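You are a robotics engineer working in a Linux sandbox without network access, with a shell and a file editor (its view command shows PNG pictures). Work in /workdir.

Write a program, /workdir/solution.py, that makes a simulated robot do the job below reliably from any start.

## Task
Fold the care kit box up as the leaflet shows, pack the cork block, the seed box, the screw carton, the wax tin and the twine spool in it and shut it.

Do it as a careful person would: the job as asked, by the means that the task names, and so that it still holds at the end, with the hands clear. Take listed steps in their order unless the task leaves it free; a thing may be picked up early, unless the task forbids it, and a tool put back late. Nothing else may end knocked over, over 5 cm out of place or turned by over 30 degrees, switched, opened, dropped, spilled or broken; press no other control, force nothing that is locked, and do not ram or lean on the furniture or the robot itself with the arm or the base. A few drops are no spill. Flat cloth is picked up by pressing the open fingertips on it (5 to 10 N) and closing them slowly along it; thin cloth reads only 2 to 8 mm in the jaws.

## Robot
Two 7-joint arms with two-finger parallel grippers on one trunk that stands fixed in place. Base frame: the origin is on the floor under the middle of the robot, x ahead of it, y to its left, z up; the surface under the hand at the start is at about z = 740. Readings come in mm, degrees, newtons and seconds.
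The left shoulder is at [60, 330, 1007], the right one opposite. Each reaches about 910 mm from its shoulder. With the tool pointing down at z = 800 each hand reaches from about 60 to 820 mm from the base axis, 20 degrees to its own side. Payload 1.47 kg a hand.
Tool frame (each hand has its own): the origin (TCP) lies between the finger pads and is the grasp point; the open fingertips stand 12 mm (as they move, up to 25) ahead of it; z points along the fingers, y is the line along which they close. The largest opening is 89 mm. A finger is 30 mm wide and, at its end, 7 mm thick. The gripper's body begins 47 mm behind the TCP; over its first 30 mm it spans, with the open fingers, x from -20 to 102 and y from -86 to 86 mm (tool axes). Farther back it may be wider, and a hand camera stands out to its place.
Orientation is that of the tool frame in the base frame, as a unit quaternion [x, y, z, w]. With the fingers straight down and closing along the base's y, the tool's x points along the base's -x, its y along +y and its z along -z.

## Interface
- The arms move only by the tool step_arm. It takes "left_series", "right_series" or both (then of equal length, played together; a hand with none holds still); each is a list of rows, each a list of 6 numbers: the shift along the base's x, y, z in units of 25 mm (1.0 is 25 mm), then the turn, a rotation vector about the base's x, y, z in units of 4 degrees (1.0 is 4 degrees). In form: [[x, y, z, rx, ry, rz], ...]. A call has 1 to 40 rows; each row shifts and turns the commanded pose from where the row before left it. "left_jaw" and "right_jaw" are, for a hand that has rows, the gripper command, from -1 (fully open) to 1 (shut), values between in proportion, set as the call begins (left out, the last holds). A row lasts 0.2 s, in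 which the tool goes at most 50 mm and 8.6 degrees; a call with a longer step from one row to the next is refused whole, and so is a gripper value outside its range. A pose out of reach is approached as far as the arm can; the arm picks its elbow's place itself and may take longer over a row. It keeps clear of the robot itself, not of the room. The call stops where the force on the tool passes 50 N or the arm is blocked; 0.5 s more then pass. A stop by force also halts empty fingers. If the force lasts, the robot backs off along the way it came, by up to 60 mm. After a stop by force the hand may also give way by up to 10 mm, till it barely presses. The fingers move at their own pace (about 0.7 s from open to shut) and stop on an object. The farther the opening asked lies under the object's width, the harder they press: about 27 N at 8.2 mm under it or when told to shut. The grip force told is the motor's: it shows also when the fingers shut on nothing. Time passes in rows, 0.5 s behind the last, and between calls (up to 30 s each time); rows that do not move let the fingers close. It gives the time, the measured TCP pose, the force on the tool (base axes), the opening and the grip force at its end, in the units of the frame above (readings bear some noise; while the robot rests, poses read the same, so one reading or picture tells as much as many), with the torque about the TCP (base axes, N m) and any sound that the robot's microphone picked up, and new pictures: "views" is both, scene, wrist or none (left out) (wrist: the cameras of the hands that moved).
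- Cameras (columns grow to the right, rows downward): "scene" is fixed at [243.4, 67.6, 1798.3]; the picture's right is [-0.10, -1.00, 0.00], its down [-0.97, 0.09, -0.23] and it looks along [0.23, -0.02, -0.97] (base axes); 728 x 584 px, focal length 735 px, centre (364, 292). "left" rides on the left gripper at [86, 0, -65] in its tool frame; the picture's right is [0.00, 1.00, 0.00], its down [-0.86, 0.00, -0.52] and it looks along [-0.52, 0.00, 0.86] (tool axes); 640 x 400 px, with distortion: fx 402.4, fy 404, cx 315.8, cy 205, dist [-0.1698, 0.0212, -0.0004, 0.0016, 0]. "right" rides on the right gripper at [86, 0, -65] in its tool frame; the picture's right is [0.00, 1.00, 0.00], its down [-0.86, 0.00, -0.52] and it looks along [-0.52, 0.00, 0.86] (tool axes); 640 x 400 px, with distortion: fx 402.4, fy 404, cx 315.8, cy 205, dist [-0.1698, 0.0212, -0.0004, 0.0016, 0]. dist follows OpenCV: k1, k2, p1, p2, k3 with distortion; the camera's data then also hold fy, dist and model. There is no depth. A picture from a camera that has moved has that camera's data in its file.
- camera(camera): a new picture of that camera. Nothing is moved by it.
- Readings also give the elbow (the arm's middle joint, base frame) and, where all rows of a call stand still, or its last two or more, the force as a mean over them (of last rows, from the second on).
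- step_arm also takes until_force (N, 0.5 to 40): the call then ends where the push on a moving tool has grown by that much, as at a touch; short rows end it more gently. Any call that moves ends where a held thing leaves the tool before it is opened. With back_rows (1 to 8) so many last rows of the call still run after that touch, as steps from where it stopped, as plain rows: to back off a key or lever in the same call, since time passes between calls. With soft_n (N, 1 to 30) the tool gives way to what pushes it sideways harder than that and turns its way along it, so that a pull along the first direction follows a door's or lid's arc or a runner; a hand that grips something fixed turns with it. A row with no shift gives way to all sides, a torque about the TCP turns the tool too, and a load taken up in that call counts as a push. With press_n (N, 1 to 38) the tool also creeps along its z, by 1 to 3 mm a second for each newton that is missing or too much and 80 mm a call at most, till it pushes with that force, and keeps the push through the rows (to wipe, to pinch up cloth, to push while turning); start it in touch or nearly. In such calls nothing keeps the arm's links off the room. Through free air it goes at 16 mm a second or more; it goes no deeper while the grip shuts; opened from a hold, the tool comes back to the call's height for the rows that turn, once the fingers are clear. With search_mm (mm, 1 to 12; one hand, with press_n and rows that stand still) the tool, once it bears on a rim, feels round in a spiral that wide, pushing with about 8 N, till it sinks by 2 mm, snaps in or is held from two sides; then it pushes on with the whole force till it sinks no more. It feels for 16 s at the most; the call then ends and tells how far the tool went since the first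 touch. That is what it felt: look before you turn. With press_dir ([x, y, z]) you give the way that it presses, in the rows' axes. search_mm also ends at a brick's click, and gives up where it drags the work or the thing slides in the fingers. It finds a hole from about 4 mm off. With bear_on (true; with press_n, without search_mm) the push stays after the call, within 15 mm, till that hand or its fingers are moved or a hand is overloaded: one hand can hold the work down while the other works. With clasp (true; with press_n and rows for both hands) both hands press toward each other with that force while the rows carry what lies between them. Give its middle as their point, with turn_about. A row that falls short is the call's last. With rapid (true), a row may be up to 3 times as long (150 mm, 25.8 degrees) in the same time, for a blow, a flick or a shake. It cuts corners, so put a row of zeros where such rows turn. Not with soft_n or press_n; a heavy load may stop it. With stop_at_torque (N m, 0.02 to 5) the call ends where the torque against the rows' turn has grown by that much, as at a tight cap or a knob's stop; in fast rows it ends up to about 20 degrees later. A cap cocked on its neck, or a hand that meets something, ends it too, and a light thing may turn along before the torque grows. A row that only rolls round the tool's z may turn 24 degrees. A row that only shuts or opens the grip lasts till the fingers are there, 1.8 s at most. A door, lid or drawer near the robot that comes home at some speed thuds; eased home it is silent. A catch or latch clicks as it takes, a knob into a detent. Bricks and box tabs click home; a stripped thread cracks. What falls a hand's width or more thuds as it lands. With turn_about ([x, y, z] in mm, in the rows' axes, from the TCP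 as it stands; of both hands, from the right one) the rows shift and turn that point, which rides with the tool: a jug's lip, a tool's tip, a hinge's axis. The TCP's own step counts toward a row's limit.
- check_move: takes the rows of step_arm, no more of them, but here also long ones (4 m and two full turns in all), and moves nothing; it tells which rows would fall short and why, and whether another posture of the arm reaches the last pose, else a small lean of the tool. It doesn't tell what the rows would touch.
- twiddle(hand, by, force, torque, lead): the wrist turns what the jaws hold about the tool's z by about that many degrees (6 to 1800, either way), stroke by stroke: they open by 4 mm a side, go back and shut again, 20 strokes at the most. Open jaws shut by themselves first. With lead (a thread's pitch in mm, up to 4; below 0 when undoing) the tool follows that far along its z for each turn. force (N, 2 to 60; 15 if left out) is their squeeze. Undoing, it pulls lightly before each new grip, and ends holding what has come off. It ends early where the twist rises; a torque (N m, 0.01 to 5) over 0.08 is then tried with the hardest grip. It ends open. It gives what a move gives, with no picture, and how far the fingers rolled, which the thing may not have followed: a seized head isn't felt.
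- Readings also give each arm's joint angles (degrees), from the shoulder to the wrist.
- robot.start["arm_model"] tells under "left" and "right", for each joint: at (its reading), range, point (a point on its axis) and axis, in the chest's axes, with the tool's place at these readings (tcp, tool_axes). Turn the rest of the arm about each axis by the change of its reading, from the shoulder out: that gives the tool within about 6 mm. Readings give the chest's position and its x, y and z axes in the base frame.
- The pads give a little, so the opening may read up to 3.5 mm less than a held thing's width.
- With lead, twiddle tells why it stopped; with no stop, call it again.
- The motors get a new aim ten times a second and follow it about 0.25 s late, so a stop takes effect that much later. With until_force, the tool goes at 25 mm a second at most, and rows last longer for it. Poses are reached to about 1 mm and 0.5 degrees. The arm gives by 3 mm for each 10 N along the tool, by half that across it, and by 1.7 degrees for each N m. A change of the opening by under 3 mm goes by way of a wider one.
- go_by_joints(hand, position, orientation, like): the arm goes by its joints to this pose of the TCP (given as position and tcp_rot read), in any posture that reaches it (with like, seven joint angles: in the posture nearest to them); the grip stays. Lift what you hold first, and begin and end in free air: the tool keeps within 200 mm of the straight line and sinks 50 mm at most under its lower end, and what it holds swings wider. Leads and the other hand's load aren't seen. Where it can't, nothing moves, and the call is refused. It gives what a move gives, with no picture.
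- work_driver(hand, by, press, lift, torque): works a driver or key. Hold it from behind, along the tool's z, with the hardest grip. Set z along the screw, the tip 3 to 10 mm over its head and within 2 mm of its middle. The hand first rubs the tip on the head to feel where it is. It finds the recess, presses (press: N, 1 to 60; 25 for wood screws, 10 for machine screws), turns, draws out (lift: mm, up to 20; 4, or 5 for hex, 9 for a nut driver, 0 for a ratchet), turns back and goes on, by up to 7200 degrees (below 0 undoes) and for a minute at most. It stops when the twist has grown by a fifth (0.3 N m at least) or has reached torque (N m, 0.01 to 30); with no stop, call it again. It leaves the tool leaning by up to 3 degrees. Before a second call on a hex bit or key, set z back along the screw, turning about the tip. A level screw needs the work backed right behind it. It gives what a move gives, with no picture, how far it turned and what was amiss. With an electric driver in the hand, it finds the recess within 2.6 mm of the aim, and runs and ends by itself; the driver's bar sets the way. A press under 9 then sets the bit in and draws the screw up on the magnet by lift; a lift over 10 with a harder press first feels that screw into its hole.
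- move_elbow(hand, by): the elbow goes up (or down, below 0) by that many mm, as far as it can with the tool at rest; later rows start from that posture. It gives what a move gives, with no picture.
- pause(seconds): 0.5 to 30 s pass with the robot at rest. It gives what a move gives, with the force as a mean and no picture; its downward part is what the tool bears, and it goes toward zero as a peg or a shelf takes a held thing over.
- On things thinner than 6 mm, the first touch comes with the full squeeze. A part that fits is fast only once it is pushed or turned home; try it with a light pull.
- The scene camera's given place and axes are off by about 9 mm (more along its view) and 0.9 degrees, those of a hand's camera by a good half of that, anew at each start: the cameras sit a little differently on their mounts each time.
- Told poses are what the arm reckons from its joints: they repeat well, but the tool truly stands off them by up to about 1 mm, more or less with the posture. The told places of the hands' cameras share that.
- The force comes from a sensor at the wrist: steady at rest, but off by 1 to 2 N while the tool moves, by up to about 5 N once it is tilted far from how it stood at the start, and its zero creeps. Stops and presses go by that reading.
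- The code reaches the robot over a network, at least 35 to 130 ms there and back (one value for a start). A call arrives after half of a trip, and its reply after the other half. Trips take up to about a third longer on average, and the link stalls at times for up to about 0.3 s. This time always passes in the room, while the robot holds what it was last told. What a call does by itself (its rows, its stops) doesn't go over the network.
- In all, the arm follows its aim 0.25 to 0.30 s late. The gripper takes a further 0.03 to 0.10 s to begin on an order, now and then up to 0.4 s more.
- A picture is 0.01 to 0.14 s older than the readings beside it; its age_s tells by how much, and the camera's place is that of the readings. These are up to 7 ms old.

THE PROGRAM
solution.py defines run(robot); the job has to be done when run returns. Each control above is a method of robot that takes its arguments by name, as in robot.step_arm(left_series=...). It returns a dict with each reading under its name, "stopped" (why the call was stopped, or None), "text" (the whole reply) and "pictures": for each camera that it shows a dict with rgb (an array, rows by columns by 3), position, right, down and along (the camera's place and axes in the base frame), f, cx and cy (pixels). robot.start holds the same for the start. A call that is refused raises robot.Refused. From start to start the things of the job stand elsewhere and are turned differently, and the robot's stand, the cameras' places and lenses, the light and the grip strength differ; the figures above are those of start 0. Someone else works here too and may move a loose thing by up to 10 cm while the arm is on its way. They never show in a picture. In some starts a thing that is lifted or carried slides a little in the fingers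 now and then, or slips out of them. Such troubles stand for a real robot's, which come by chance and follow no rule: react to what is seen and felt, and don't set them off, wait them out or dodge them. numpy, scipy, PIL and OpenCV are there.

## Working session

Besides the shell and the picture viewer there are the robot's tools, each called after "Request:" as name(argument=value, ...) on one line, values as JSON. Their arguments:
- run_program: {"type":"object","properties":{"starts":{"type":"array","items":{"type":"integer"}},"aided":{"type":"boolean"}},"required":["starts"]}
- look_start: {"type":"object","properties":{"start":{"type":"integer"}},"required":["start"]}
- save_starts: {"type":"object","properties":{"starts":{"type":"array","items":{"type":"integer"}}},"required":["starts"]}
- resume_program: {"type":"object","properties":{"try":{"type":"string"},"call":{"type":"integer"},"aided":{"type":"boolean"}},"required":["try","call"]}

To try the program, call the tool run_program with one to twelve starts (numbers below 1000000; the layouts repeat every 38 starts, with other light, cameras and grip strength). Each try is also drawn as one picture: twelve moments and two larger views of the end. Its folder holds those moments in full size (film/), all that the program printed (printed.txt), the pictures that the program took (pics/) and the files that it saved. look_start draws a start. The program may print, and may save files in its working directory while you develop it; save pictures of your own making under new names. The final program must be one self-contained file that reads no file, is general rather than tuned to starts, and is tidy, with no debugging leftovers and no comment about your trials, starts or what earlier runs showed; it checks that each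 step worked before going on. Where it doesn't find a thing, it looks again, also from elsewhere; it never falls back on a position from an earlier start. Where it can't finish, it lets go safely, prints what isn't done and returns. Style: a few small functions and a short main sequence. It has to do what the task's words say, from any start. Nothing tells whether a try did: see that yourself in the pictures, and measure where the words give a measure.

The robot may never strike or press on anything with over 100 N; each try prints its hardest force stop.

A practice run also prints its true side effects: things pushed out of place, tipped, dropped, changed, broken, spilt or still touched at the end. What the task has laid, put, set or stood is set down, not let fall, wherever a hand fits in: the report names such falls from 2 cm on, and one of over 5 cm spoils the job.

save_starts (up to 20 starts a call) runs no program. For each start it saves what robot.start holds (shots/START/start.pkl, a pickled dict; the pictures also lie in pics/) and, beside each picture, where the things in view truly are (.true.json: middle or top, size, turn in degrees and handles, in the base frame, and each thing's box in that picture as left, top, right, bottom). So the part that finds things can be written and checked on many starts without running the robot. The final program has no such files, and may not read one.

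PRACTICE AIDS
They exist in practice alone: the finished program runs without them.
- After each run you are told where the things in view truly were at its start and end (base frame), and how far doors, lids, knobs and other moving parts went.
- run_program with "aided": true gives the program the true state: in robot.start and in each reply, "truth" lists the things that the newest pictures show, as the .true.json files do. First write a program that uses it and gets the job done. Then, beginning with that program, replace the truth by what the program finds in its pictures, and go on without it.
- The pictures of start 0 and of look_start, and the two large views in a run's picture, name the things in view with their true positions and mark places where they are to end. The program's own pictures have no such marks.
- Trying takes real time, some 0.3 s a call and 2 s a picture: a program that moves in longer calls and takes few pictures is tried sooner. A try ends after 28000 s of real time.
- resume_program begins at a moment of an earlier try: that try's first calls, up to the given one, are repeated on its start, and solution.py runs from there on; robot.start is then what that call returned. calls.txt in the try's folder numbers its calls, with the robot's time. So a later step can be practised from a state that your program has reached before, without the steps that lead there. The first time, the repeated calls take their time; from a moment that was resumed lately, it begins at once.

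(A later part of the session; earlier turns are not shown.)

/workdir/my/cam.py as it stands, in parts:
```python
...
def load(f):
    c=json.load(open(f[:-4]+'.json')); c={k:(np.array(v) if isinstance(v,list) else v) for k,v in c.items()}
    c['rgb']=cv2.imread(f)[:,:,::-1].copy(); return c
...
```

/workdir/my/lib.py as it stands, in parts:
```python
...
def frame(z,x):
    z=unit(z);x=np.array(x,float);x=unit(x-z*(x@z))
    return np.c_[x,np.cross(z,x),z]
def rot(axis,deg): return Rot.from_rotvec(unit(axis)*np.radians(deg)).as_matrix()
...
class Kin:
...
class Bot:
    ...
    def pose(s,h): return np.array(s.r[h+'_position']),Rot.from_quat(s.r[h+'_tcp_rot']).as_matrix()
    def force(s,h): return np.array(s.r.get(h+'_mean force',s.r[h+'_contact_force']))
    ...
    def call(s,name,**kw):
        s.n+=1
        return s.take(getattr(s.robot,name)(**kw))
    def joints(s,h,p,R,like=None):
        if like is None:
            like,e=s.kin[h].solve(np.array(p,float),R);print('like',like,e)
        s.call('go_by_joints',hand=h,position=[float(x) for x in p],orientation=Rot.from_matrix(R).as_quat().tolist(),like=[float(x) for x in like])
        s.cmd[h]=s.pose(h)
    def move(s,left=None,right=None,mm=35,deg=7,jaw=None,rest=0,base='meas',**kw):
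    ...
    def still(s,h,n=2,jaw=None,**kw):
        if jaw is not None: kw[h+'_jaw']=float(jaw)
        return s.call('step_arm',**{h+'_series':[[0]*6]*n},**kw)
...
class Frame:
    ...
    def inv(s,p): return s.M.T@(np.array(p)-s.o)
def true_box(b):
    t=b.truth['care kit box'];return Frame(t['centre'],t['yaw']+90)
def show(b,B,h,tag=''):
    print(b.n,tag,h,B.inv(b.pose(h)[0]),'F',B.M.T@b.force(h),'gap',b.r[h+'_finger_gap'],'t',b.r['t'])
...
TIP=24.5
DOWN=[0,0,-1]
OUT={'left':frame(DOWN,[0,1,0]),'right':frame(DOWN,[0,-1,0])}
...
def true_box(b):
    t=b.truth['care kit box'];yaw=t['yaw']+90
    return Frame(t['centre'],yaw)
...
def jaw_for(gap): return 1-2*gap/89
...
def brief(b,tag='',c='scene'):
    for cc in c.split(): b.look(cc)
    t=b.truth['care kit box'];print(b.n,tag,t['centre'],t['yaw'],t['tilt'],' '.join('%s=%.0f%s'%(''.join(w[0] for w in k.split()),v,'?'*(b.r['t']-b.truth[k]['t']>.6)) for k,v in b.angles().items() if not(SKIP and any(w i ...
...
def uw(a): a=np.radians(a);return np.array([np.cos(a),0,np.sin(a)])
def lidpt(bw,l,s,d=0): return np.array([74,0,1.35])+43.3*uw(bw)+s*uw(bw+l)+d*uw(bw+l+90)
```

```bash
cd /workdir; cut -c1-140 runs/036_start4/printed.txt | head -24
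```

```text
1  [407.0, -172.0, 742.0] -92.0 0 llw=80 lf=97 rlw=79
4 hold left [158.   45.3  27. ] F [-5.1  7.1 24. ] gap 0.0 t 312.0
6 over right [199.1 -88.3  36.6] F [ 0.2 -2.9  2.8] gap 0.0 t 320.3
7  [408.0, -172.0, 742.0] -92.0 0 llw=80 lf=97 rlw=159
9 rest [408.0, -172.0, 742.0] -92.0 0 llw=80 lf=97 rlw=93
12  [407.0, -172.0, 742.0] -92.0 0 llw=80 lf=97 rlw=93
14 hold right [167.  -43.5  26.4] F [-5.9 -4.4 26.9] gap 0.0 t 331.3
16 over left [198.8  86.4  36.2] F [1.  2.2 2.3] gap 0.0 t 340.5
17  [407.0, -172.0, 742.0] -92.0 0 llw=161 lf=97 rlw=93
19 rest [407.0, -172.0, 742.0] -92.0 0 llw=94 lf=97 rlw=93
21  [406.0, -172.0, 742.0] -92.0 0 llw=94 lf=97 rlw=93
23  left [-69.   69.9  46.2] F [ 0.3 -0.3  0.1] gap 9.6 t 350.3
25  right [255.  -50.3  38. ] F [ 0.6 -0.   0.3] gap 2.9 t 353.9
32  [407.0, -172.0, 742.0] -92.0 0 llw=94 lf=92 bw=18 rlw=93
34  [407.0, -172.0, 742.0] -92.0 0 llw=94 lf=92 bw=18? rlw=93
37  [406.0, -172.0, 743.0] -93.0 1 llw=94 lf=92 l=24 bw=18? rlw=93
39  [407.0, -172.0, 742.0] -92.0 0 llw=94? lf=92 l=10 bw=44 rlw=93
43  [503.0, -170.0, 741.0] -90.0 0 llw=94 lf=92 l=10 bw=43? rlw=93
   ! left hand out of reach, approached as far as the arm can: row 11 (row 11: joint 7 at its end (1 is at the shoulder); short by 6.0 mm an
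44  left [-109.7   17.7  120.2] F [ 0.2 -0.3  0.1] gap 88.7 t 394.4
45  [503.0, -170.0, 741.0] -90.0 0 llw=94 lf=92 l=10 bw=43? rlw=93
47  right [125.   -0.4 154.5] F [0.3 0.1 0.2] gap 0.0 t 399.5
48  [428.0, -170.0, 741.0] -90.0 0 llw=94 lf=92 l=10 bw=43? rlw=93
49  right [ 85.3   0.6 149.1] F [0.3 0.4 0.6] gap 0.0 t 401.0
```

```bash
cd /workdir; cat > my/e1.py <<'E'
SKIP=('side','front','top','inner','ear')
def run(robot):
    import pickle
    b=Bot(robot);brief(b);B=true_box(b);R=OUT['right'];L=OUT['left'];F=frame(DOWN,[1,0,0])
    m=pickle.load(open('/workdir/shots/4/start.pkl','rb'))['arm_model'];b.kin={h:Kin(m[h]) for h in m if h in ('left','right')}
    S=rot([0,1,0],-15)@frame(DOWN,[-1,0,0])
    b.move(left=B([-90,120,190],L))
    b.joints('left',*B([-130,60,190],S))
    b.move(left=[B([-110,0,100],S),B([-100,0,35],S),B([-93,0,35],S)],jaw=-1);show(b,B,'left');brief(b)
    if np.linalg.norm(B.inv(b.pose('left')[0])-[-93,0,35])>4: return
    P=lambda u,w:B([u+15,0,w+TIP],F)
    b.move(right=[P(205,160),P(200,130)],jaw=1)
    for u,w in ((110,130),(70,125),(40,110),(20,90),(5,70),(0,55),(-5,47),(-10,43)):
        b.move(right=P(u,w),mm=12);show(b,B,'right');brief(b)
        if b.r['stopped'] or b.force('right')[2]>15: break
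    b.call('pause',seconds=8);brief(b)
    b.move(right=[P(-10,120),P(150,120)],mm=12);brief(b,'','scene right')
E
cat my/lib.py my/e1.py > solution.py
```

```text
(no output)
```

Request:
resume_program(try="runs/036_start4", call=220, aided=true)

```text
start 4: the program ran to its end; ended at 425 s after 23 calls; force stops 0; side effects: none; picture: runs/037_start4/film.png
truly, at the start (base frame, mm): care kit box middle [501.0, -241.0, 741.0], turned -85.0 degrees; cork block middle [542.0, 221.0, 763.0], turned -90.0 degrees; care kit box inside top [503.0, -241.0, 743.0], turned -85.0 degrees; seed box middle [634.0, 265.0, 762.0], turned -89.0 degrees; screw carton middle [628.0, 170.0, 765.0], turned -98.0 degrees; wax tin middle [454.0, 273.0, 763.0], turned -93.0 degrees; twine spool middle [450.0, 178.0, 767.0], turned -93.0 degrees; goods board middle [540.0, 222.0, 746.0], turned -93.0 degrees; care kit box left front ear middle [392.0, -128.0, 741.0], turned to -0.0 degrees (shut 90.0, open 0.0); care kit box front wall middle [406.0, -250.0, 741.0], turned to -0.0 degrees (shut 90.0, open 0.0); care kit box left side middle [490.0, -118.0, 741.0], turned to 0.0 degrees (shut 90.0, open 0.0); care kit box wall top middle [381.0, -252.0, 741.0], turned to -0.0 degrees (shut 90.0, open 0.0); care kit box inner wall middle [357.0, -254.0, 741.0], turned to -0.0 degrees (shut 90.0, open 0.0); care kit box left back ear middle [584.0, -109.0, 741.0], turned to 0.0 degrees (shut 90.0, open 0.0); care kit box back wall middle [597.0, -232.0, 741.0], turned to -0.0 degrees (shut 90.0, open 0.0); care kit box right front ear middle [415.0, -372.0, 741.0], turned to -0.0 degrees (shut 90.0, open 0.0)
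truly, at the end (base frame, mm): care kit box middle [503.0, -170.0, 741.0], turned -90.0 degrees; cork block middle [542.0, 221.0, 763.0], turned -90.0 degrees; care kit box inside top [505.0, -170.0, 743.0], turned -90.0 degrees; seed box middle [634.0, 265.0, 762.0], turned -89.0 degrees; screw carton middle [628.0, 170.0, 765.0], turned -98.0 degrees; wax tin middle [454.0, 273.0, 763.0], turned -93.0 degrees; twine spool middle [450.0, 178.0, 767.0], turned -93.0 degrees; care kit box front wall middle [429.0, -170.0, 763.0], turned to 89.3 degrees (shut 90.0, open 0.0); care kit box wall top middle [432.0, -170.0, 785.0], turned to 83.3 degrees (shut 90.0, open 0.0); care kit box inner wall middle [436.0, -170.0, 764.0], turned to 95.7 degrees (shut 90.0, open 0.0); care kit box lid middle [600.0, -170.0, 844.0], turned to 43.4 degrees (shut 90.0, open 0.0); care kit box lid flap middle [578.0, -170.0, 911.0], turned to 92.2 degrees (shut 90.0, open 0.0); care kit box left lid wing middle [584.0, -74.0, 845.0], turned to 94.1 degrees (shut 90.0, open 0.0); care kit box right lid wing middle [584.0, -266.0, 845.0], turned to 93.0 degrees (shut 90.0, open 0.0); care kit box back wall middle [591.0, -170.0, 758.0], turned to 50.5 degrees (shut 90.0, open 0.0); care kit box right side middle [503.0, -272.0, 763.0], turned to 88.8 degrees (shut 90.0, open 0.0)
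truly, parts that move: care kit box left front ear turns from 90 (shut) to 0 (open) degrees: -0 at the start, -0 to -0 on the way, -0 at the end; care kit box front wall turns from 90 (shut) to 0 (open) degrees: -0 at the start, -0 to 90.5 on the way, 89.3 at the end; care kit box left side turns from 90 (shut) to 0 (open) degrees: 0 at the start, 0 to 88.8 on the way, 88.8 at the end; care kit box wall top turns from 90 (shut) to 0 (open) degrees: -0 at the start, -0 to 83.3 on the way, 83.3 at the end; care kit box inner wall turns from 90 (shut) to 0 (open) degrees: -0 at the start, -0 to 98.2 on the way, 95.7 at the end; care kit box left back ear turns from 90 (shut) to 0 (open) degrees: 0 at the start, 0 to 90.1 on the way, 90.1 at the end; care kit box back wall turns from 90 (shut) to 0 (open) degrees: -0 at the start, -0.2 to 90.6 on the way, 50.5 at the end; care kit box right front ear turns from 90 (shut) to 0 (open) degrees: -0 at the start, -0 to -0 on the way, -0 at the end
1  [503.0, -170.0, 741.0] -90.0 0 lf=92 rlw=93 l=10 llw=94
like [  46.7   10.3   12.9  113.4  -19.9   50.4 -108.9] 0.15672898743585215
4  left [-92.9   0.1  34.5] F [ 0.  -0.4  0.2] gap 88.7 t 399.7
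5  [503.0, -170.0, 742.0] -90.0 0 lf=92 rlw=93 l=9 llw=94?
7  right [125.2  -0.4 154.3] F [0.4 0.  0.6] gap 0.0 t 404.0
8  [503.0, -170.0, 742.0] -90.0 0 lf=92 rlw=93 l=14 llw=94
9  right [ 85.3  -0.2 149.3] F [1. 0. 1.] gap 0.0 t 406.3
10  [503.0, -170.0, 741.0] -90.0 0 lf=92 rlw=93 l=15 llw=94 bw=82
11  right [ 54.1   0.2 134.4] F [2.1 0.1 1.7] gap 0.0 t 407.6
12  [503.0, -170.0, 741.0] -90.0 0 lf=92 rlw=93 l=28 llw=94 bw=91
13  right [ 35.3   0.1 114.6] F [ 2.  -0.1  1.3] gap 0.0 t 409.0
14  [503.0, -170.0, 742.0] -90.0 0 lf=92 rlw=93 l=50 llw=94 bw=91
15  right [20.2  0.1 95. ] F [1.9 0.  1.9] gap 0.0 t 410.3
16  [503.0, -170.0, 741.0] -90.0 0 lf=92 rlw=93 l=70 llw=94 bw=91
17  right [18.8 -0.3 88.6] F [ 2.7 -0.8 16.2] gap 0.0 t 411.4
18  [503.0, -170.0, 741.0] -90.0 0 lf=91 rlw=93 l=75 llw=94 bw=90
20  [503.0, -170.0, 741.0] -90.0 0 lf=91 rlw=93 l=75 llw=94 bw=90
23  [503.0, -170.0, 741.0] -90.0 0 lf=92 rlw=93 l=43 llw=94 bw=50
```

```bash
cd /workdir; cat > my/e1.py <<'E'
SKIP=('side','front','top','inner','ear')
def run(robot):
    b=Bot(robot);brief(b);B=true_box(b);R=OUT['right'];L=OUT['left'];F=frame(DOWN,[1,0,0])
    P=lambda u,w:B([u+15,0,w+TIP],F)
    for u,w in ((14,72),(14,60),(10,52),(8,46),(4,44),(0,44),(-3,42)):
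        b.move(right=P(u,w),mm=6);show(b,B,'right');brief(b)
        if b.r['stopped'] or b.force('right')[2]>20: break
    b.call('pause',seconds=5);brief(b)
    b.move(right=[P(0,50)],mm=3);brief(b)
    b.move(right=[P(0,120),P(150,140)],mm=12);brief(b,'','scene right')
    b.call('pause',seconds=10);brief(b,'','scene right')
E
cat my/lib.py my/e1.py > solution.py
```

```text
(no output)
```

Request:
resume_program(try="runs/037_start4", call=236, aided=true)

```text
start 4: the program ran to its end; ended at 439 s after 19 calls; force stops 1, the hardest at 51 N; side effects: none; picture: runs/038_start4/film.png
truly, at the start (base frame, mm): care kit box middle [501.0, -241.0, 741.0], turned -85.0 degrees; cork block middle [542.0, 221.0, 763.0], turned -90.0 degrees; care kit box inside top [503.0, -241.0, 743.0], turned -85.0 degrees; seed box middle [634.0, 265.0, 762.0], turned -89.0 degrees; screw carton middle [628.0, 170.0, 765.0], turned -98.0 degrees; wax tin middle [454.0, 273.0, 763.0], turned -93.0 degrees; twine spool middle [450.0, 178.0, 767.0], turned -93.0 degrees; goods board middle [540.0, 222.0, 746.0], turned -93.0 degrees; care kit box left front ear middle [392.0, -128.0, 741.0], turned to -0.0 degrees (shut 90.0, open 0.0); care kit box front wall middle [406.0, -250.0, 741.0], turned to -0.0 degrees (shut 90.0, open 0.0); care kit box left side middle [490.0, -118.0, 741.0], turned to 0.0 degrees (shut 90.0, open 0.0); care kit box wall top middle [381.0, -252.0, 741.0], turned to -0.0 degrees (shut 90.0, open 0.0); care kit box inner wall middle [357.0, -254.0, 741.0], turned to -0.0 degrees (shut 90.0, open 0.0); care kit box left back ear middle [584.0, -109.0, 741.0], turned to 0.0 degrees (shut 90.0, open 0.0); care kit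 box back wall middle [597.0, -232.0, 741.0], turned to -0.0 degrees (shut 90.0, open 0.0); care kit box right front ear middle [415.0, -372.0, 741.0], turned to -0.0 degrees (shut 90.0, open 0.0)
truly, at the end (base frame, mm): care kit box middle [503.0, -170.0, 741.0], turned -90.0 degrees; cork block middle [542.0, 221.0, 763.0], turned -90.0 degrees; care kit box inside top [505.0, -170.0, 743.0], turned -90.0 degrees; seed box middle [634.0, 265.0, 762.0], turned -89.0 degrees; screw carton middle [628.0, 170.0, 765.0], turned -98.0 degrees; wax tin middle [454.0, 273.0, 763.0], turned -93.0 degrees; twine spool middle [450.0, 178.0, 767.0], turned -93.0 degrees; care kit box front wall middle [429.0, -170.0, 763.0], turned to 89.3 degrees (shut 90.0, open 0.0); care kit box wall top middle [432.0, -170.0, 784.0], turned to 91.5 degrees (shut 90.0, open 0.0); care kit box inner wall middle [436.0, -170.0, 763.0], turned to 87.6 degrees (shut 90.0, open 0.0); care kit box left front ear middle [433.0, -95.0, 763.0], turned to 89.5 degrees (shut 90.0, open 0.0); care kit box lid middle [597.0, -170.0, 844.0], turned to 45.2 degrees (shut 90.0, open 0.0); care kit box lid flap middle [572.0, -170.0, 910.0], turned to 92.1 degrees (shut 90.0, open 0.0); care kit box right side middle [503.0, -272.0, 763.0], turned to 89.2 degrees (shut 90.0, open 0.0); care kit box left side middle [504.0, -68.0, 763.0], turned to 89.2 degrees (shut 90.0, open 0.0); care kit box left lid wing middle [581.0, -74.0, 845.0], turned to 94.1 degrees (shut 90.0, open 0.0)
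truly, parts that move: care kit box left front ear turns from 90 (shut) to 0 (open) degrees: -0 at the start, -0 to 89.6 on the way, 89.5 at the end; care kit box front wall turns from 90 (shut) to 0 (open) degrees: -0 at the start, -0 to 89.4 on the way, 89.3 at the end; care kit box left side turns from 90 (shut) to 0 (open) degrees: 0 at the start, 0 to 89.2 on the way, 89.2 at the end; care kit box wall top turns from 90 (shut) to 0 (open) degrees: -0 at the start, -0 to 91.5 on the way, 91.5 at the end; care kit box inner wall turns from 90 (shut) to 0 (open) degrees: -0 at the start, -0 to 96.1 on the way, 87.6 at the end; care kit box left back ear turns from 90 (shut) to 0 (open) degrees: 0 at the start, 0 to 89.3 on the way, 89.3 at the end; care kit box back wall turns from 90 (shut) to 0 (open) degrees: -0 at the start, -0 to 90.6 on the way, 90.1 at the end; care kit box right front ear turns from 90 (shut) to 0 (open) degrees: -0 at the start, -0 to -0 on the way, -0 at the end
1  [503.0, -170.0, 741.0] -90.0 0 l=70 lf=92 bw=91 llw=94 rlw=93
2  right [28.3  0.1 96.5] F [0.2 0.4 2. ] gap 0.0 t 411.6
3  [504.0, -170.0, 741.0] -90.0 0 l=66 lf=92 bw=90 llw=94 rlw=93
4  right [29.8  0.1 86. ] F [-0.5 -0.2  4.7] gap 0.0 t 412.9
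5  [504.0, -170.0, 741.0] -90.0 0 l=74 lf=92 bw=90 llw=94 rlw=93
6  right [30.6  0.1 85.8] F [ 2.7 -0.9 17. ] gap 0.0 t 414.0
7  [504.0, -170.0, 741.0] -90.0 0 l=76 lf=90 bw=89 llw=94 rlw=93
8  right [31.   0.5 85.5] F [ 6.6 -3.5 37.2] gap 0.0 t 415.3
9  [504.0, -170.0, 741.0] -90.0 0 l=78 lf=88 bw=87 llw=94 rlw=93?
11  [503.0, -170.0, 741.0] -90.0 0 l=78 lf=88 bw=88 llw=94 rlw=93?
   ! stopped in row 7 (right hand): the force on the tool passed its limit at 51 N (the readings are from after the stop); the commanded pose is now the measured one
   stopped: stopped in row 7 (right hand): the force on the tool passed its limit at 51 N (the readings are from after the stop); the commanded pose is now the measured one
13  [503.0, -170.0, 741.0] -90.0 0 l=75 lf=92 bw=90 llw=94 rlw=93
16  [503.0, -170.0, 741.0] -90.0 0 l=45 lf=92 bw=90? llw=94 rlw=93?
19  [503.0, -170.0, 741.0] -90.0 0 l=45 lf=92 bw=90? llw=94 rlw=93?
```

```bash
cd /workdir; cat > my/e1.py <<'E'
SKIP=('side','front','top','inner','ear')
def run(robot):
    b=Bot(robot);brief(b);B=true_box(b);R=OUT['right'];L=OUT['left'];F=frame(DOWN,[1,0,0])
    P=lambda u,w:B([u+15,0,w+TIP],F)
    S=rot([0,1,0],-15)@frame(DOWN,[-1,0,0])
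    b.move(left=[B([-94,0,60],S),B([-79,0,60],S)],mm=8);show(b,B,'left');brief(b)
    for u,w in ((3,62),(2,54)):
        b.move(right=P(u,w),mm=6);show(b,B,'right');brief(b)
    b.move(left=[B([-95,0,60],S),B([-94,0,35],S)],mm=8);show(b,B,'left');brief(b)
    for u,w in ((1,48),(0,44),(0,41)):
        b.move(right=P(u,w),mm=6);show(b,B,'right');brief(b)
        if b.r['stopped'] or b.force('right')[2]>20: break
    b.call('pause',seconds=5);brief(b)
    b.move(right=[P(0,50)],mm=3);brief(b)
    b.move(right=[P(0,120),P(150,140)],mm=12);brief(b,'','scene right')
    b.call('pause',seconds=10);brief(b,'','scene right')
E
cat my/lib.py my/e1.py > solution.py
```

```text
(no output)
```

Request:
resume_program(try="runs/037_start4", call=236, aided=true)

```text
start 4: the program ran to its end; ended at 442 s after 25 calls; force stops 0; side effects: none; picture: runs/039_start4/film.png
truly, at the start (base frame, mm): care kit box middle [501.0, -241.0, 741.0], turned -85.0 degrees; cork block middle [542.0, 221.0, 763.0], turned -90.0 degrees; care kit box inside top [503.0, -241.0, 743.0], turned -85.0 degrees; seed box middle [634.0, 265.0, 762.0], turned -89.0 degrees; screw carton middle [628.0, 170.0, 765.0], turned -98.0 degrees; wax tin middle [454.0, 273.0, 763.0], turned -93.0 degrees; twine spool middle [450.0, 178.0, 767.0], turned -93.0 degrees; goods board middle [540.0, 222.0, 746.0], turned -93.0 degrees; care kit box left front ear middle [392.0, -128.0, 741.0], turned to -0.0 degrees (shut 90.0, open 0.0); care kit box front wall middle [406.0, -250.0, 741.0], turned to -0.0 degrees (shut 90.0, open 0.0); care kit box left side middle [490.0, -118.0, 741.0], turned to 0.0 degrees (shut 90.0, open 0.0); care kit box wall top middle [381.0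, -252.0, 741.0], turned to -0.0 degrees (shut 90.0, open 0.0); care kit box inner wall middle [357.0, -254.0, 741.0], turned to -0.0 degrees (shut 90.0, open 0.0); care kit box left back ear middle [584.0, -109.0, 741.0], turned to 0.0 degrees (shut 90.0, open 0.0); care kit box back wall middle [597.0, -232.0, 741.0], turned to -0.0 degrees (shut 90.0, open 0.0); care kit box right front ear middle [415.0, -372.0, 741.0], turned to -0.0 degrees (shut 90.0, open 0.0)
truly, at the end (base frame, mm): care kit box middle [502.0, -170.0, 741.0], turned -90.0 degrees; cork block middle [542.0, 221.0, 763.0], turned -90.0 degrees; care kit box inside top [504.0, -170.0, 743.0], turned -90.0 degrees; seed box middle [634.0, 265.0, 762.0], turned -89.0 degrees; screw carton middle [628.0, 170.0, 765.0], turned -98.0 degrees; wax tin middle [454.0, 273.0, 763.0], turned -93.0 degrees; twine spool middle [450.0, 178.0, 767.0], turned -93.0 degrees; care kit box front wall middle [428.0, -170.0, 763.0], turned to 89.4 degrees (shut 90.0, open 0.0); care kit box wall top middle [431.0, -170.0, 785.0], turned to 83.0 degrees (shut 90.0, open 0.0); care kit box lid middle [581.0, -170.0, 841.0], turned to 56.0 degrees (shut 90.0, open 0.0); care kit box lid flap middle [543.0, -170.0, 899.0], turned to 97.1 degrees (shut 90.0, open 0.0); care kit box right side middle [502.0, -272.0, 763.0], turned to 89.4 degrees (shut 90.0, open 0.0); care kit box left side middle [503.0, -68.0, 763.0], turned to 89.4 degrees (shut 90.0, open 0.0); care kit box left lid wing middle [565.0, -74.0, 839.0], turned to 94.1 degrees (shut 90.0, open 0.0); care kit box right lid wing middle [564.0, -266.0, 839.0], turned to 93.0 degrees (shut 90.0, open 0.0); care kit box back wall middle [590.0, -170.0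, 759.0], turned to 52.6 degrees (shut 90.0, open 0.0)
truly, parts that move: care kit box left front ear turns from 90 (shut) to 0 (open) degrees: -0 at the start, -0 to -0 on the way, -0 at the end; care kit box front wall turns from 90 (shut) to 0 (open) degrees: -0 at the start, -0 to 89.4 on the way, 89.4 at the end; care kit box left side turns from 90 (shut) to 0 (open) degrees: 0 at the start, 0 to 89.4 on the way, 89.4 at the end; care kit box wall top turns from 90 (shut) to 0 (open) degrees: -0 at the start, -0 to 83 on the way, 83 at the end; care kit box inner wall turns from 90 (shut) to 0 (open) degrees: -0 at the start, -0 to -0 on the way, -0 at the end; care kit box left back ear turns from 90 (shut) to 0 (open) degrees: 0 at the start, 0 to 90.1 on the way, 90 at the end; care kit box back wall turns from 90 (shut) to 0 (open) degrees: -0 at the start, -0 to 90.6 on the way, 52.6 at the end; care kit box right front ear turns from 90 (shut) to 0 (open) degrees: -0 at the start, -0 to -0 on the way, -0 at the end
1  [503.0, -170.0, 741.0] -90.0 0 l=70 lf=92 bw=91 llw=94 rlw=93
2  left [-79.1   0.   59.8] F [-0.5 -0.3 -0.3] gap 88.7 t 412.3
3  [503.0, -170.0, 741.0] -90.0 0 l=70 lf=100 bw=90 llw=94 rlw=93
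4  right [17.9 -0.2 86.2] F [ 0.7 -1.   2.8] gap 0.0 t 413.4
5  [503.0, -170.0, 741.0] -90.0 0 l=76 lf=104 bw=91 llw=94 rlw=93
6  right [18.1  0.5 80.3] F [ 0.9 -0.6  5.1] gap 0.0 t 414.6
7  [504.0, -170.0, 741.0] -90.0 0 l=82 lf=103 bw=90 llw=94 rlw=93
8  left [-94.1  -0.5  35.7] F [ 0.4 -0.5  0. ] gap 88.7 t 416.5
9  [503.0, -170.0, 741.0] -90.0 0 l=83 lf=97 bw=90 llw=94 rlw=93
10  right [16.4 -0.3 73. ] F [0.4 0.5 2.1] gap 0.0 t 417.5
11  [503.0, -170.0, 741.0] -90.0 0 l=87 lf=97 bw=91 llw=94 rlw=93
12  right [15.6 -0.4 69.7] F [-0.2 -1.4  4.5] gap 0.0 t 418.4
13  [503.0, -170.0, 741.0] -90.0 0 l=90 lf=97 bw=90 llw=94 rlw=93
14  right [15.6 -0.1 67.5] F [-0.1 -1.8  7.3] gap 0.0 t 419.3
15  [503.0, -170.0, 741.0] -90.0 0 l=92 lf=97 bw=90 llw=94 rlw=93
17  [503.0, -170.0, 741.0] -90.0 0 l=92 lf=97? bw=90 llw=94 rlw=93
19  [503.0, -170.0, 741.0] -90.0 0 l=89 lf=97 bw=91 llw=94 rlw=93
22  [502.0, -170.0, 741.0] -90.0 0 l=56 lf=97 bw=53 llw=94 rlw=93
25  [502.0, -170.0, 741.0] -90.0 0 l=56 lf=97 bw=53 llw=94 rlw=93
```

```bash
cd /workdir
cat > my/e1.py <<'E'
SKIP=('side','front','top','inner','ear')
def run(robot):
    import pickle
    b=Bot(robot);brief(b);B=true_box(b);R=OUT['right'];L=OUT['left'];F=frame(DOWN,[1,0,0])
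    m=pickle.load(open('/workdir/shots/4/start.pkl','rb'))['arm_model'];b.kin={h:Kin(m[h]) for h in m if h in ('left','right')}
    b.move(left=[B([-69,70,110],L),B([-69,70,45],L)],jaw=jaw_for(35));b.still('left',4,jaw=1)
    def G(bw,l,f=92,d=36):
        return B(lidpt(bw,l,138.7)+d*uw(bw+l+f)+[0,-50,0],frame(-uw(bw+l+f),[0,-1,0]))
    b.move(right=[G(0,0,d=90),G(0,0)],jaw=jaw_for(35));b.still('right',4,jaw=1)
    b.move(right=[G(10,0,85),G(20,0,78),G(30,0,72),G(40,-3,68),G(50,-4,68),G(60,-5,68)],mm=14,deg=4,rest=10);brief(b)
    b.move(right=[G(40,0,68),G(25,0,68)],mm=14,deg=4);b.still('right',4,jaw=jaw_for(35));b.move(right=G(25,0,68,d=80));brief(b)
    P=lambda u,w:B([u+15,-40,w+TIP],F)
    b.move(right=[P(220,170),P(262,130),P(262,45)],jaw=1)
    A=lambda a,r=176,dw=-18:P(74+r*np.cos(np.radians(a)),r*np.sin(np.radians(a))+dw)
    b.move(right=[A(a) for a in (22,30,40,50)]+[P(150,125),P(110,140),P(70,142),P(30,135)],mm=12,rest=5);brief(b)
    b.move(right=[P(110,145),P(200,130),P(250,170)],mm=25);brief(b)
    B=Frame([500,-170],0)
    b.move(left=B([-69,70,45],L),right=B([210,-60,190],F),mm=12,deg=2);b.still('left',4,jaw=jaw_for(35));b.move(left=[B([-69,70,130],L),B([-90,120,190],L)]);brief(b);B=true_box(b)
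    S=rot([0,1,0],-15)@frame(DOWN,[-1,0,0])
    b.joints('left',*B([-130,60,190],S))
    b.move(left=[B([-110,0,100],S),B([-100,0,35],S),B([-93,0,35],S)],jaw=-1);brief(b)
    if np.linalg.norm(B.inv(b.pose('left')[0])-[-93,0,35])>4: return
    P=lambda u,w:B([u+15,0,w+TIP],F)
    b.move(right=[P(205,160),P(200,130)],jaw=1)
    b.move(right=[P(u,w) for u,w in ((110,130),(70,125),(40,110),(20,90),(6,72))],mm=12);show(b,B,'right');brief(b)
    b.move(left=[B([-96,0,60],S),B([-79,0,60],S)],mm=8);show(b,B,'left');brief(b)
    for u,w in ((3,62),(2,54)):
        b.move(right=P(u,w),mm=6);show(b,B,'right');brief(b)
    b.move(left=[B([-95,0,60],S),B([-94,0,35],S)],mm=8);brief(b)
    for u,w in ((1,48),(0,44),(0,41)):
        b.move(right=P(u,w),mm=6);show(b,B,'right');brief(b)
        if b.r['stopped'] or b.force('right')[2]>20: break
    b.call('pause',seconds=8);brief(b)
    b.move(right=[P(0,50)],mm=3);brief(b)
    b.move(right=[P(0,120),P(150,140)],mm=12);brief(b,'','scene right')
    b.call('pause',seconds=10);brief(b,'','scene right')
E
cat my/lib.py my/e1.py > solution.py
```

```text
(no output)
```

Request:
resume_program(try="runs/036_start4", call=198, aided=true)

```text
start 4: the program ran to its end; ended at 433 s after 46 calls; force stops 0; side effects: kit flap is still touched; picture: runs/040_start4/film.png
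truly, at the start (base frame, mm): care kit box middle [501.0, -241.0, 741.0], turned -85.0 degrees; cork block middle [542.0, 221.0, 763.0], turned -90.0 degrees; care kit box inside top [503.0, -241.0, 743.0], turned -85.0 degrees; seed box middle [634.0, 265.0, 762.0], turned -89.0 degrees; screw carton middle [628.0, 170.0, 765.0], turned -98.0 degrees; wax tin middle [454.0, 273.0, 763.0], turned -93.0 degrees; twine spool middle [450.0, 178.0, 767.0], turned -93.0 degrees; goods board middle [540.0, 222.0, 746.0], turned -93.0 degrees; care kit box left front ear middle [392.0, -128.0, 741.0], turned to -0.0 degrees (shut 90.0, open 0.0); care kit box front wall middle [406.0, -250.0, 741.0], turned to -0.0 degrees (shut 90.0, open 0.0); care kit box left side middle [490.0, -118.0, 741.0], turned to 0.0 degrees (shut 90.0, open 0.0); care kit box wall top middle [381.0, -252.0, 741.0], turned to -0.0 degrees (shut 90.0, open 0.0); care kit box inner wall middle [357.0, -254.0, 741.0], turned to -0.0 degrees (shut 90.0, open 0.0); care kit box left back ear middle [584.0, -109.0, 741.0], turned to 0.0 degrees (shut 90.0, open 0.0); care kit box back wall middle [597.0, -232.0, 741.0], turned to -0.0 degrees (shut 90.0, open 0.0); care kit box right front ear middle [415.0, -372.0, 741.0], turned to -0.0 degrees (shut 90.0, open 0.0)
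truly, at the end (base frame, mm): care kit box middle [533.0, -171.0, 752.0], turned -90.0 degrees; cork block middle [542.0, 221.0, 763.0], turned -90.0 degrees; care kit box inside top [535.0, -171.0, 753.0], turned -90.0 degrees; seed box middle [634.0, 265.0, 762.0], turned -89.0 degrees; screw carton middle [628.0, 170.0, 765.0], turned -98.0 degrees; wax tin middle [454.0, 273.0, 763.0], turned -93.0 degrees; twine spool middle [450.0, 178.0, 767.0], turned -93.0 degrees; care kit box front wall middle [449.0, -171.0, 780.0], turned to 52.2 degrees (shut 90.0, open 0.0); care kit box wall top middle [440.0, -171.0, 802.0], turned to 52.3 degrees (shut 90.0, open 0.0); care kit box lid flap middle [698.0, -172.0, 875.0], turned to 92.7 degrees (shut 90.0, open 0.0); care kit box inner wall middle [462.0, -171.0, 809.0], turned to 56.8 degrees (shut 90.0, open 0.0); care kit box left front ear middle [464.0, -92.0, 787.0], turned to 82.9 degrees (shut 90.0, open 0.0); care kit box right front ear middle [464.0, -249.0, 787.0], turned to 83.9 degrees (shut 90.0, open 0.0); care kit box lid middle [682.0, -172.0, 807.0], turned to 56.6 degrees (shut 90.0, open 0.0); care kit box left lid wing middle [669.0, -76.0, 817.0], turned to 94.2 degrees (shut 90.0, open 0.0); care kit box right lid wing middle [668.0, -268.0, 817.0], turned to 93.1 degrees (shut 90.0, open 0.0)
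truly, parts that move: care kit box left front ear turns from 90 (shut) to 0 (open) degrees: -0 at the start, -0 to 82.9 on the way, 82.9 at the end; care kit box front wall turns from 90 (shut) to 0 (open) degrees: -0 at the start, -0 to 90.6 on the way, 52.2 at the end; care kit box left side turns from 90 (shut) to 0 (open) degrees: 0 at the start, 0 to 88.8 on the way, 80.1 at the end; care kit box wall top turns from 90 (shut) to 0 (open) degrees: -0 at the start, -0 to 83 on the way, 52.3 at the end; care kit box inner wall turns from 90 (shut) to 0 (open) degrees: -0 at the start, -0 to 98.3 on the way, 56.8 at the end; care kit box left back ear turns from 90 (shut) to 0 (open) degrees: 0 at the start, 0 to 85.1 on the way, 84.3 at the end; care kit box back wall turns from 90 (shut) to 0 (open) degrees: -0 at the start, -0.2 to 48.1 on the way, 13.5 at the end; care kit box right front ear turns from 90 (shut) to 0 (open) degrees: -0 at the start, -0 to 83.9 on the way, 83.9 at the end
1  [406.0, -172.0, 742.0] -92.0 0 llw=94 rlw=93 lf=97
7  [407.0, -172.0, 742.0] -92.0 1 llw=94 rlw=93 l=13 bw=46 lf=64
11  [407.0, -171.0, 741.0] -92.0 0 llw=94? rlw=93 bw=17 lf=78
14  [407.0, -172.0, 742.0] -92.0 1 llw=94 rlw=93 l=25 bw=17? lf=88
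16  [407.0, -172.0, 741.0] -92.0 0 llw=94? rlw=93 l=8 bw=41 lf=88
20  [502.0, -170.0, 741.0] -90.0 0 llw=94 rlw=93 l=8 bw=40? lf=88
like [  46.8   10.3   12.9  113.5  -19.8   50.4 -108.8] 0.15178447529497427
23  [502.0, -170.0, 741.0] -90.0 0 llw=94? rlw=93 l=8 bw=40? lf=88
25  right [22.  -0.9 97.5] F [ 0.7 -0.1  1.4] gap 0.0 t 399.1
26  [530.0, -172.0, 741.0] -90.0 0 llw=102 rlw=102 l=121 bw=41 lf=88
27  left [-79.2   0.   59.3] F [ 0.3 -0.3  0.2] gap 88.7 t 401.2
28  [530.0, -172.0, 741.0] -90.0 0 llw=102 rlw=102 l=120 bw=42 lf=88
29  right [19.3 -0.1 89.8] F [-0.1 -1.8  6.4] gap 0.0 t 402.4
30  [530.0, -172.0, 741.0] -90.0 0 llw=108 rlw=108 l=122 bw=43 lf=88
31  right [18.   0.2 85.4] F [-4.1 -3.3 18.9] gap 0.0 t 403.7
32  [530.0, -171.0, 741.0] -90.0 0 llw=117 rlw=117 l=124 bw=44 lf=88
34  [530.0, -171.0, 741.0] -90.0 0 llw=122 rlw=122 l=124 bw=44 lf=88
35  right [18.   0.4 83.2] F [-9.1 -5.2 35.6] gap 0.0 t 406.8
36  [530.0, -171.0, 741.0] -90.0 0 llw=126 rlw=126 l=124 bw=45 lf=88
38  [531.0, -171.0, 741.0] -90.0 0 llw=110 rlw=109 l=128 bw=48 lf=103
40  [531.0, -171.0, 741.0] -90.0 0 llw=107 rlw=107 l=128 bw=48? lf=105
43  [533.0, -171.0, 752.0] -90.0 8 llw=94 rlw=93 l=57 bw=14 lf=93
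46  [533.0, -171.0, 752.0] -90.0 8 llw=94 rlw=93 l=57 bw=14? lf=93
```

View /workdir/runs/040_start4/film.png

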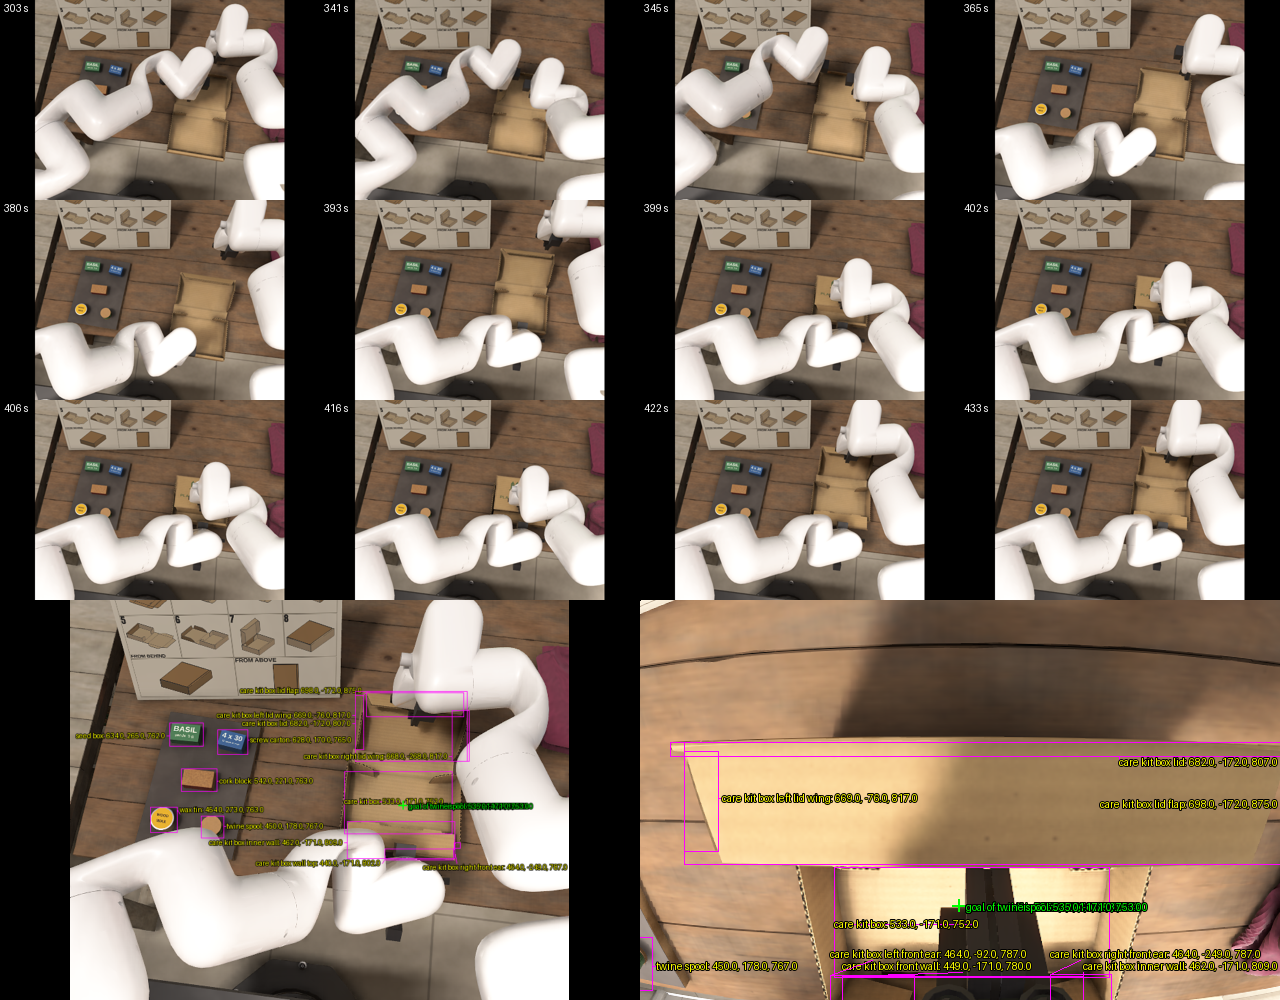

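```bash
cd /workdir; sed -n 214,226p runs/040_start4/calls.txt | tr '\n' ';'
```

```text
214 379.6 s camera;215 381.8 s step_arm;216 383.4 s step_arm;217 385.2 s step_arm;218 385.3 s camera;219 391.0 s go_by_joints;220 393.0 s step_arm;221 393.1 s camera;222 394.5 s step_arm;223 399.1 s step_arm;224 399.2 s camera;225 401.2 s step_arm;226 401.3 s camera;
```

```bash
cd /workdir
cat > my/e1.py <<'E'
SKIP=('side','front','top','inner','ear')
def run(robot):
    import pickle
    b=Bot(robot);brief(b);B=true_box(b);R=OUT['right'];L=OUT['left'];F=frame(DOWN,[1,0,0])
    m=pickle.load(open('/workdir/shots/4/start.pkl','rb'))['arm_model'];b.kin={h:Kin(m[h]) for h in m if h in ('left','right')}
    b.move(left=[B([-69,70,110],L),B([-69,70,45],L)],jaw=jaw_for(35));b.still('left',4,jaw=1)
    def G(bw,l,f=92,d=36):
        return B(lidpt(bw,l,138.7)+d*uw(bw+l+f)+[0,-50,0],frame(-uw(bw+l+f),[0,-1,0]))
    b.move(right=[G(0,0,d=90),G(0,0)],jaw=jaw_for(35));b.still('right',4,jaw=1)
    b.move(right=[G(10,0,85),G(20,0,75),G(30,0,65),G(40,-3,56),G(50,-4,50),G(60,-5,50)],mm=14,deg=4,rest=10);brief(b)
    b.move(right=[G(40,0,55),G(25,0,65)],mm=14,deg=4);b.still('right',4,jaw=jaw_for(35));b.move(right=G(25,0,65,d=80));brief(b)
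    P=lambda u,w:B([u+15,-40,w+TIP],F)
    b.move(right=[P(230,170),P(268,130),P(266,40)],jaw=1)
    A=lambda a,r=176,dw=-18:P(74+r*np.cos(np.radians(a)),r*np.sin(np.radians(a))+dw)
    b.move(right=[A(a) for a in (22,30,40,50)]+[P(150,125),P(110,140),P(70,142),P(30,135)],mm=12,rest=5);brief(b)
    b.move(right=[P(110,145),P(200,130),P(250,170)],mm=25);brief(b)
    B=Frame([480,-170],0)
    b.move(left=B([-69,70,45],L),right=B([230,-60,170],F),mm=12,deg=2);b.still('left',4,jaw=jaw_for(35));b.move(left=[B([-69,70,130],L),B([-90,120,190],L)]);brief(b);B=true_box(b)
    S=rot([0,1,0],-15)@frame(DOWN,[-1,0,0])
    b.joints('left',*B([-130,60,190],S))
    b.move(left=[B([-110,0,100],S),B([-100,0,35],S),B([-93,0,35],S)],jaw=-1);brief(b)
    if np.linalg.norm(B.inv(b.pose('left')[0])-[-93,0,35])>4: return
    P=lambda u,w:B([u+15,0,w+TIP],F)
    b.move(right=[P(225,140),P(222,85)],jaw=1)
    b.move(right=[P(u,w) for u,w in ((195,95),(150,122),(110,130),(70,125),(40,110))],mm=12);show(b,B,'right');brief(b)
    b.move(right=[P(u,w) for u,w in ((20,90),(6,72))],mm=12);show(b,B,'right');brief(b)
    if b.truth['lid']['now']>85: return
    b.move(left=[B([-98,0,60],S),B([-79,0,60],S)],mm=8);show(b,B,'left');brief(b)
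    for u,w in ((3,62),(2,54)):
        b.move(right=P(u,w),mm=6);show(b,B,'right');brief(b)
    b.move(left=[B([-95,0,60],S),B([-94,0,35],S)],mm=8);brief(b)
    for u,w in ((1,48),(0,44),(0,41)):
        b.move(right=P(u,w),mm=6);show(b,B,'right');brief(b)
        if b.r['stopped'] or b.force('right')[2]>20: break
    b.call('pause',seconds=8);brief(b)
    b.move(right=[P(0,50)],mm=3);brief(b)
    b.move(right=[P(0,70)],mm=8);brief(b)
    b.move(right=[P(0,150)],mm=12);brief(b,'','scene right')
    b.call('pause',seconds=10);brief(b,'','scene right')
E
cat my/lib.py my/e1.py > solution.py
```

```text
(no output)
```

Request:
resume_program(try="runs/036_start4", call=198, aided=true)

```text
start 4: the program ran to its end; ended at 436 s after 54 calls; force stops 0; side effects: kit front is still touched; kit roll is still touched; kit lid is still touched; picture: runs/041_start4/film.png
truly, at the start (base frame, mm): care kit box middle [501.0, -241.0, 741.0], turned -85.0 degrees; cork block middle [542.0, 221.0, 763.0], turned -90.0 degrees; care kit box inside top [503.0, -241.0, 743.0], turned -85.0 degrees; seed box middle [634.0, 265.0, 762.0], turned -89.0 degrees; screw carton middle [628.0, 170.0, 765.0], turned -98.0 degrees; wax tin middle [454.0, 273.0, 763.0], turned -93.0 degrees; twine spool middle [450.0, 178.0, 767.0], turned -93.0 degrees; goods board middle [540.0, 222.0, 746.0], turned -93.0 degrees; care kit box left front ear middle [392.0, -128.0, 741.0], turned to -0.0 degrees (shut 90.0, open 0.0); care kit box front wall middle [406.0, -250.0, 741.0], turned to -0.0 degrees (shut 90.0, open 0.0); care kit box left side middle [490.0, -118.0, 741.0], turned to 0.0 degrees (shut 90.0, open 0.0); care kit box wall top middle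 [381.0, -252.0, 741.0], turned to -0.0 degrees (shut 90.0, open 0.0); care kit box inner wall middle [357.0, -254.0, 741.0], turned to -0.0 degrees (shut 90.0, open 0.0); care kit box left back ear middle [584.0, -109.0, 741.0], turned to 0.0 degrees (shut 90.0, open 0.0); care kit box back wall middle [597.0, -232.0, 741.0], turned to -0.0 degrees (shut 90.0, open 0.0); care kit box right front ear middle [415.0, -372.0, 741.0], turned to -0.0 degrees (shut 90.0, open 0.0)
truly, at the end (base frame, mm): care kit box middle [482.0, -170.0, 741.0], turned -90.0 degrees; cork block middle [542.0, 221.0, 763.0], turned -90.0 degrees; care kit box inside top [483.0, -170.0, 743.0], turned -90.0 degrees; seed box middle [634.0, 265.0, 762.0], turned -89.0 degrees; screw carton middle [628.0, 170.0, 765.0], turned -98.0 degrees; wax tin middle [454.0, 273.0, 763.0], turned -93.0 degrees; twine spool middle [450.0, 178.0, 767.0], turned -93.0 degrees; care kit box wall top middle [411.0, -170.0, 785.0], turned to 82.9 degrees (shut 90.0, open 0.0); care kit box front wall middle [408.0, -170.0, 763.0], turned to 90.6 degrees (shut 90.0, open 0.0); care kit box inner wall middle [415.0, -170.0, 764.0], turned to 96.1 degrees (shut 90.0, open 0.0); care kit box lid flap middle [473.0, -170.0, 878.0], turned to 92.3 degrees (shut 90.0, open 0.0); care kit box lid middle [529.0, -170.0, 835.0], turned to 61.1 degrees (shut 90.0, open 0.0); care kit box left lid wing middle [515.0, -74.0, 827.0], turned to 93.8 degrees (shut 90.0, open 0.0); care kit box right lid wing middle [515.0, -267.0, 827.0], turned to 92.7 degrees (shut 90.0, open 0.0); care kit box right side middle [482.0, -272.0, 763.0], turned to 89.4 degrees (shut 90.0, open 0.0); care kit box left side middle [482.0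, -69.0, 763.0], turned to 89.4 degrees (shut 90.0, open 0.0)
truly, parts that move: care kit box left front ear turns from 90 (shut) to 0 (open) degrees: -0 at the start, -0 to -0 on the way, -0 at the end; care kit box front wall turns from 90 (shut) to 0 (open) degrees: -0 at the start, -0 to 90.6 on the way, 90.6 at the end; care kit box left side turns from 90 (shut) to 0 (open) degrees: 0 at the start, 0 to 89.4 on the way, 89.4 at the end; care kit box wall top turns from 90 (shut) to 0 (open) degrees: -0 at the start, -0 to 82.9 on the way, 82.9 at the end; care kit box inner wall turns from 90 (shut) to 0 (open) degrees: -0 at the start, -0 to 98.3 on the way, 96.1 at the end; care kit box left back ear turns from 90 (shut) to 0 (open) degrees: 0 at the start, 0 to 90 on the way, 89.2 at the end; care kit box back wall turns from 90 (shut) to 0 (open) degrees: -0 at the start, -0.2 to 90.6 on the way, 85.2 at the end; care kit box right front ear turns from 90 (shut) to 0 (open) degrees: -0 at the start, -0 to -0 on the way, -0 at the end
1  [406.0, -172.0, 742.0] -92.0 0 llw=94 rlw=93 lf=97
7  [407.0, -171.0, 742.0] -92.0 1 llw=94 rlw=93 l=13 bw=45 lf=47
11  [407.0, -171.0, 741.0] -92.0 0 llw=94? rlw=93 bw=17 lf=73
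14  [406.0, -172.0, 742.0] -93.0 1 llw=94 rlw=93 l=24 bw=17? lf=85
16  [407.0, -171.0, 741.0] -92.0 0 llw=94? rlw=93 l=8 bw=41 lf=85
20  [482.0, -169.0, 741.0] -90.0 0 llw=94 rlw=93 l=8 bw=40? lf=85
like [  49.1    8.3   12.2  115.9  -19.5   50.3 -107.1] 0.07123374093969077
23  [482.0, -169.0, 741.0] -90.0 0 llw=94? rlw=93 l=8 bw=40? lf=85
25  right [ 55.2  -0.2 135.1] F [ 2.6 -0.1  1.8] gap 0.0 t 399.3
26  [481.0, -169.0, 741.0] -90.0 0 llw=94 rlw=93 l=27 bw=91 lf=85
27  right [20.9 -0.3 96.4] F [ 1.6 -0.5  1.9] gap 0.0 t 401.1
28  [481.0, -169.0, 741.0] -90.0 0 llw=94 rlw=93 l=68 bw=91 lf=85
29  left [-79.2   0.1  59.1] F [-0.6 -0.7 -0.7] gap 88.7 t 403.2
30  [482.0, -169.0, 741.0] -90.0 0 llw=94 rlw=93 l=67 bw=91 lf=96
31  right [17.8  0.5 86.8] F [ 1.4 -0.2  3.4] gap 0.0 t 404.3
32  [481.0, -168.0, 741.0] -90.0 0 llw=94 rlw=93 l=76 bw=91 lf=107
33  right [17.9  0.5 79.2] F [1.7 0.7 5.4] gap 0.0 t 405.6
34  [481.0, -168.0, 741.0] -90.0 0 llw=94 rlw=93 l=83 bw=90 lf=107
36  [481.0, -169.0, 741.0] -90.0 0 llw=94 rlw=93 l=84 bw=90 lf=95
37  right [16.   0.8 73.3] F [0.6 0.1 2.4] gap 0.0 t 408.5
38  [481.0, -169.0, 741.0] -90.0 0 llw=94 rlw=93 l=87 bw=90 lf=93
39  right [16.4  0.3 70.6] F [0.3 0.5 5.8] gap 0.0 t 409.4
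40  [481.0, -169.0, 741.0] -90.0 0 llw=94 rlw=93? l=89 bw=90 lf=93
41  right [15.9  0.4 67.5] F [-0.1  0.4  9.9] gap 0.0 t 410.4
42  [481.0, -169.0, 741.0] -90.0 0 llw=94 rlw=93? l=92 bw=90 lf=93
44  [481.0, -170.0, 741.0] -90.0 0 llw=94 rlw=93? l=92 bw=90 lf=93
46  [481.0, -170.0, 741.0] -90.0 0 llw=94 rlw=93 l=91 bw=90 lf=92
48  [481.0, -170.0, 741.0] -90.0 0 llw=94 rlw=93 l=78 bw=85 lf=92
51  [481.0, -170.0, 741.0] -90.0 0 llw=94 rlw=93 l=61 bw=85? lf=92
54  [482.0, -170.0, 741.0] -90.0 0 llw=94 rlw=93 l=61 bw=85? lf=92
```

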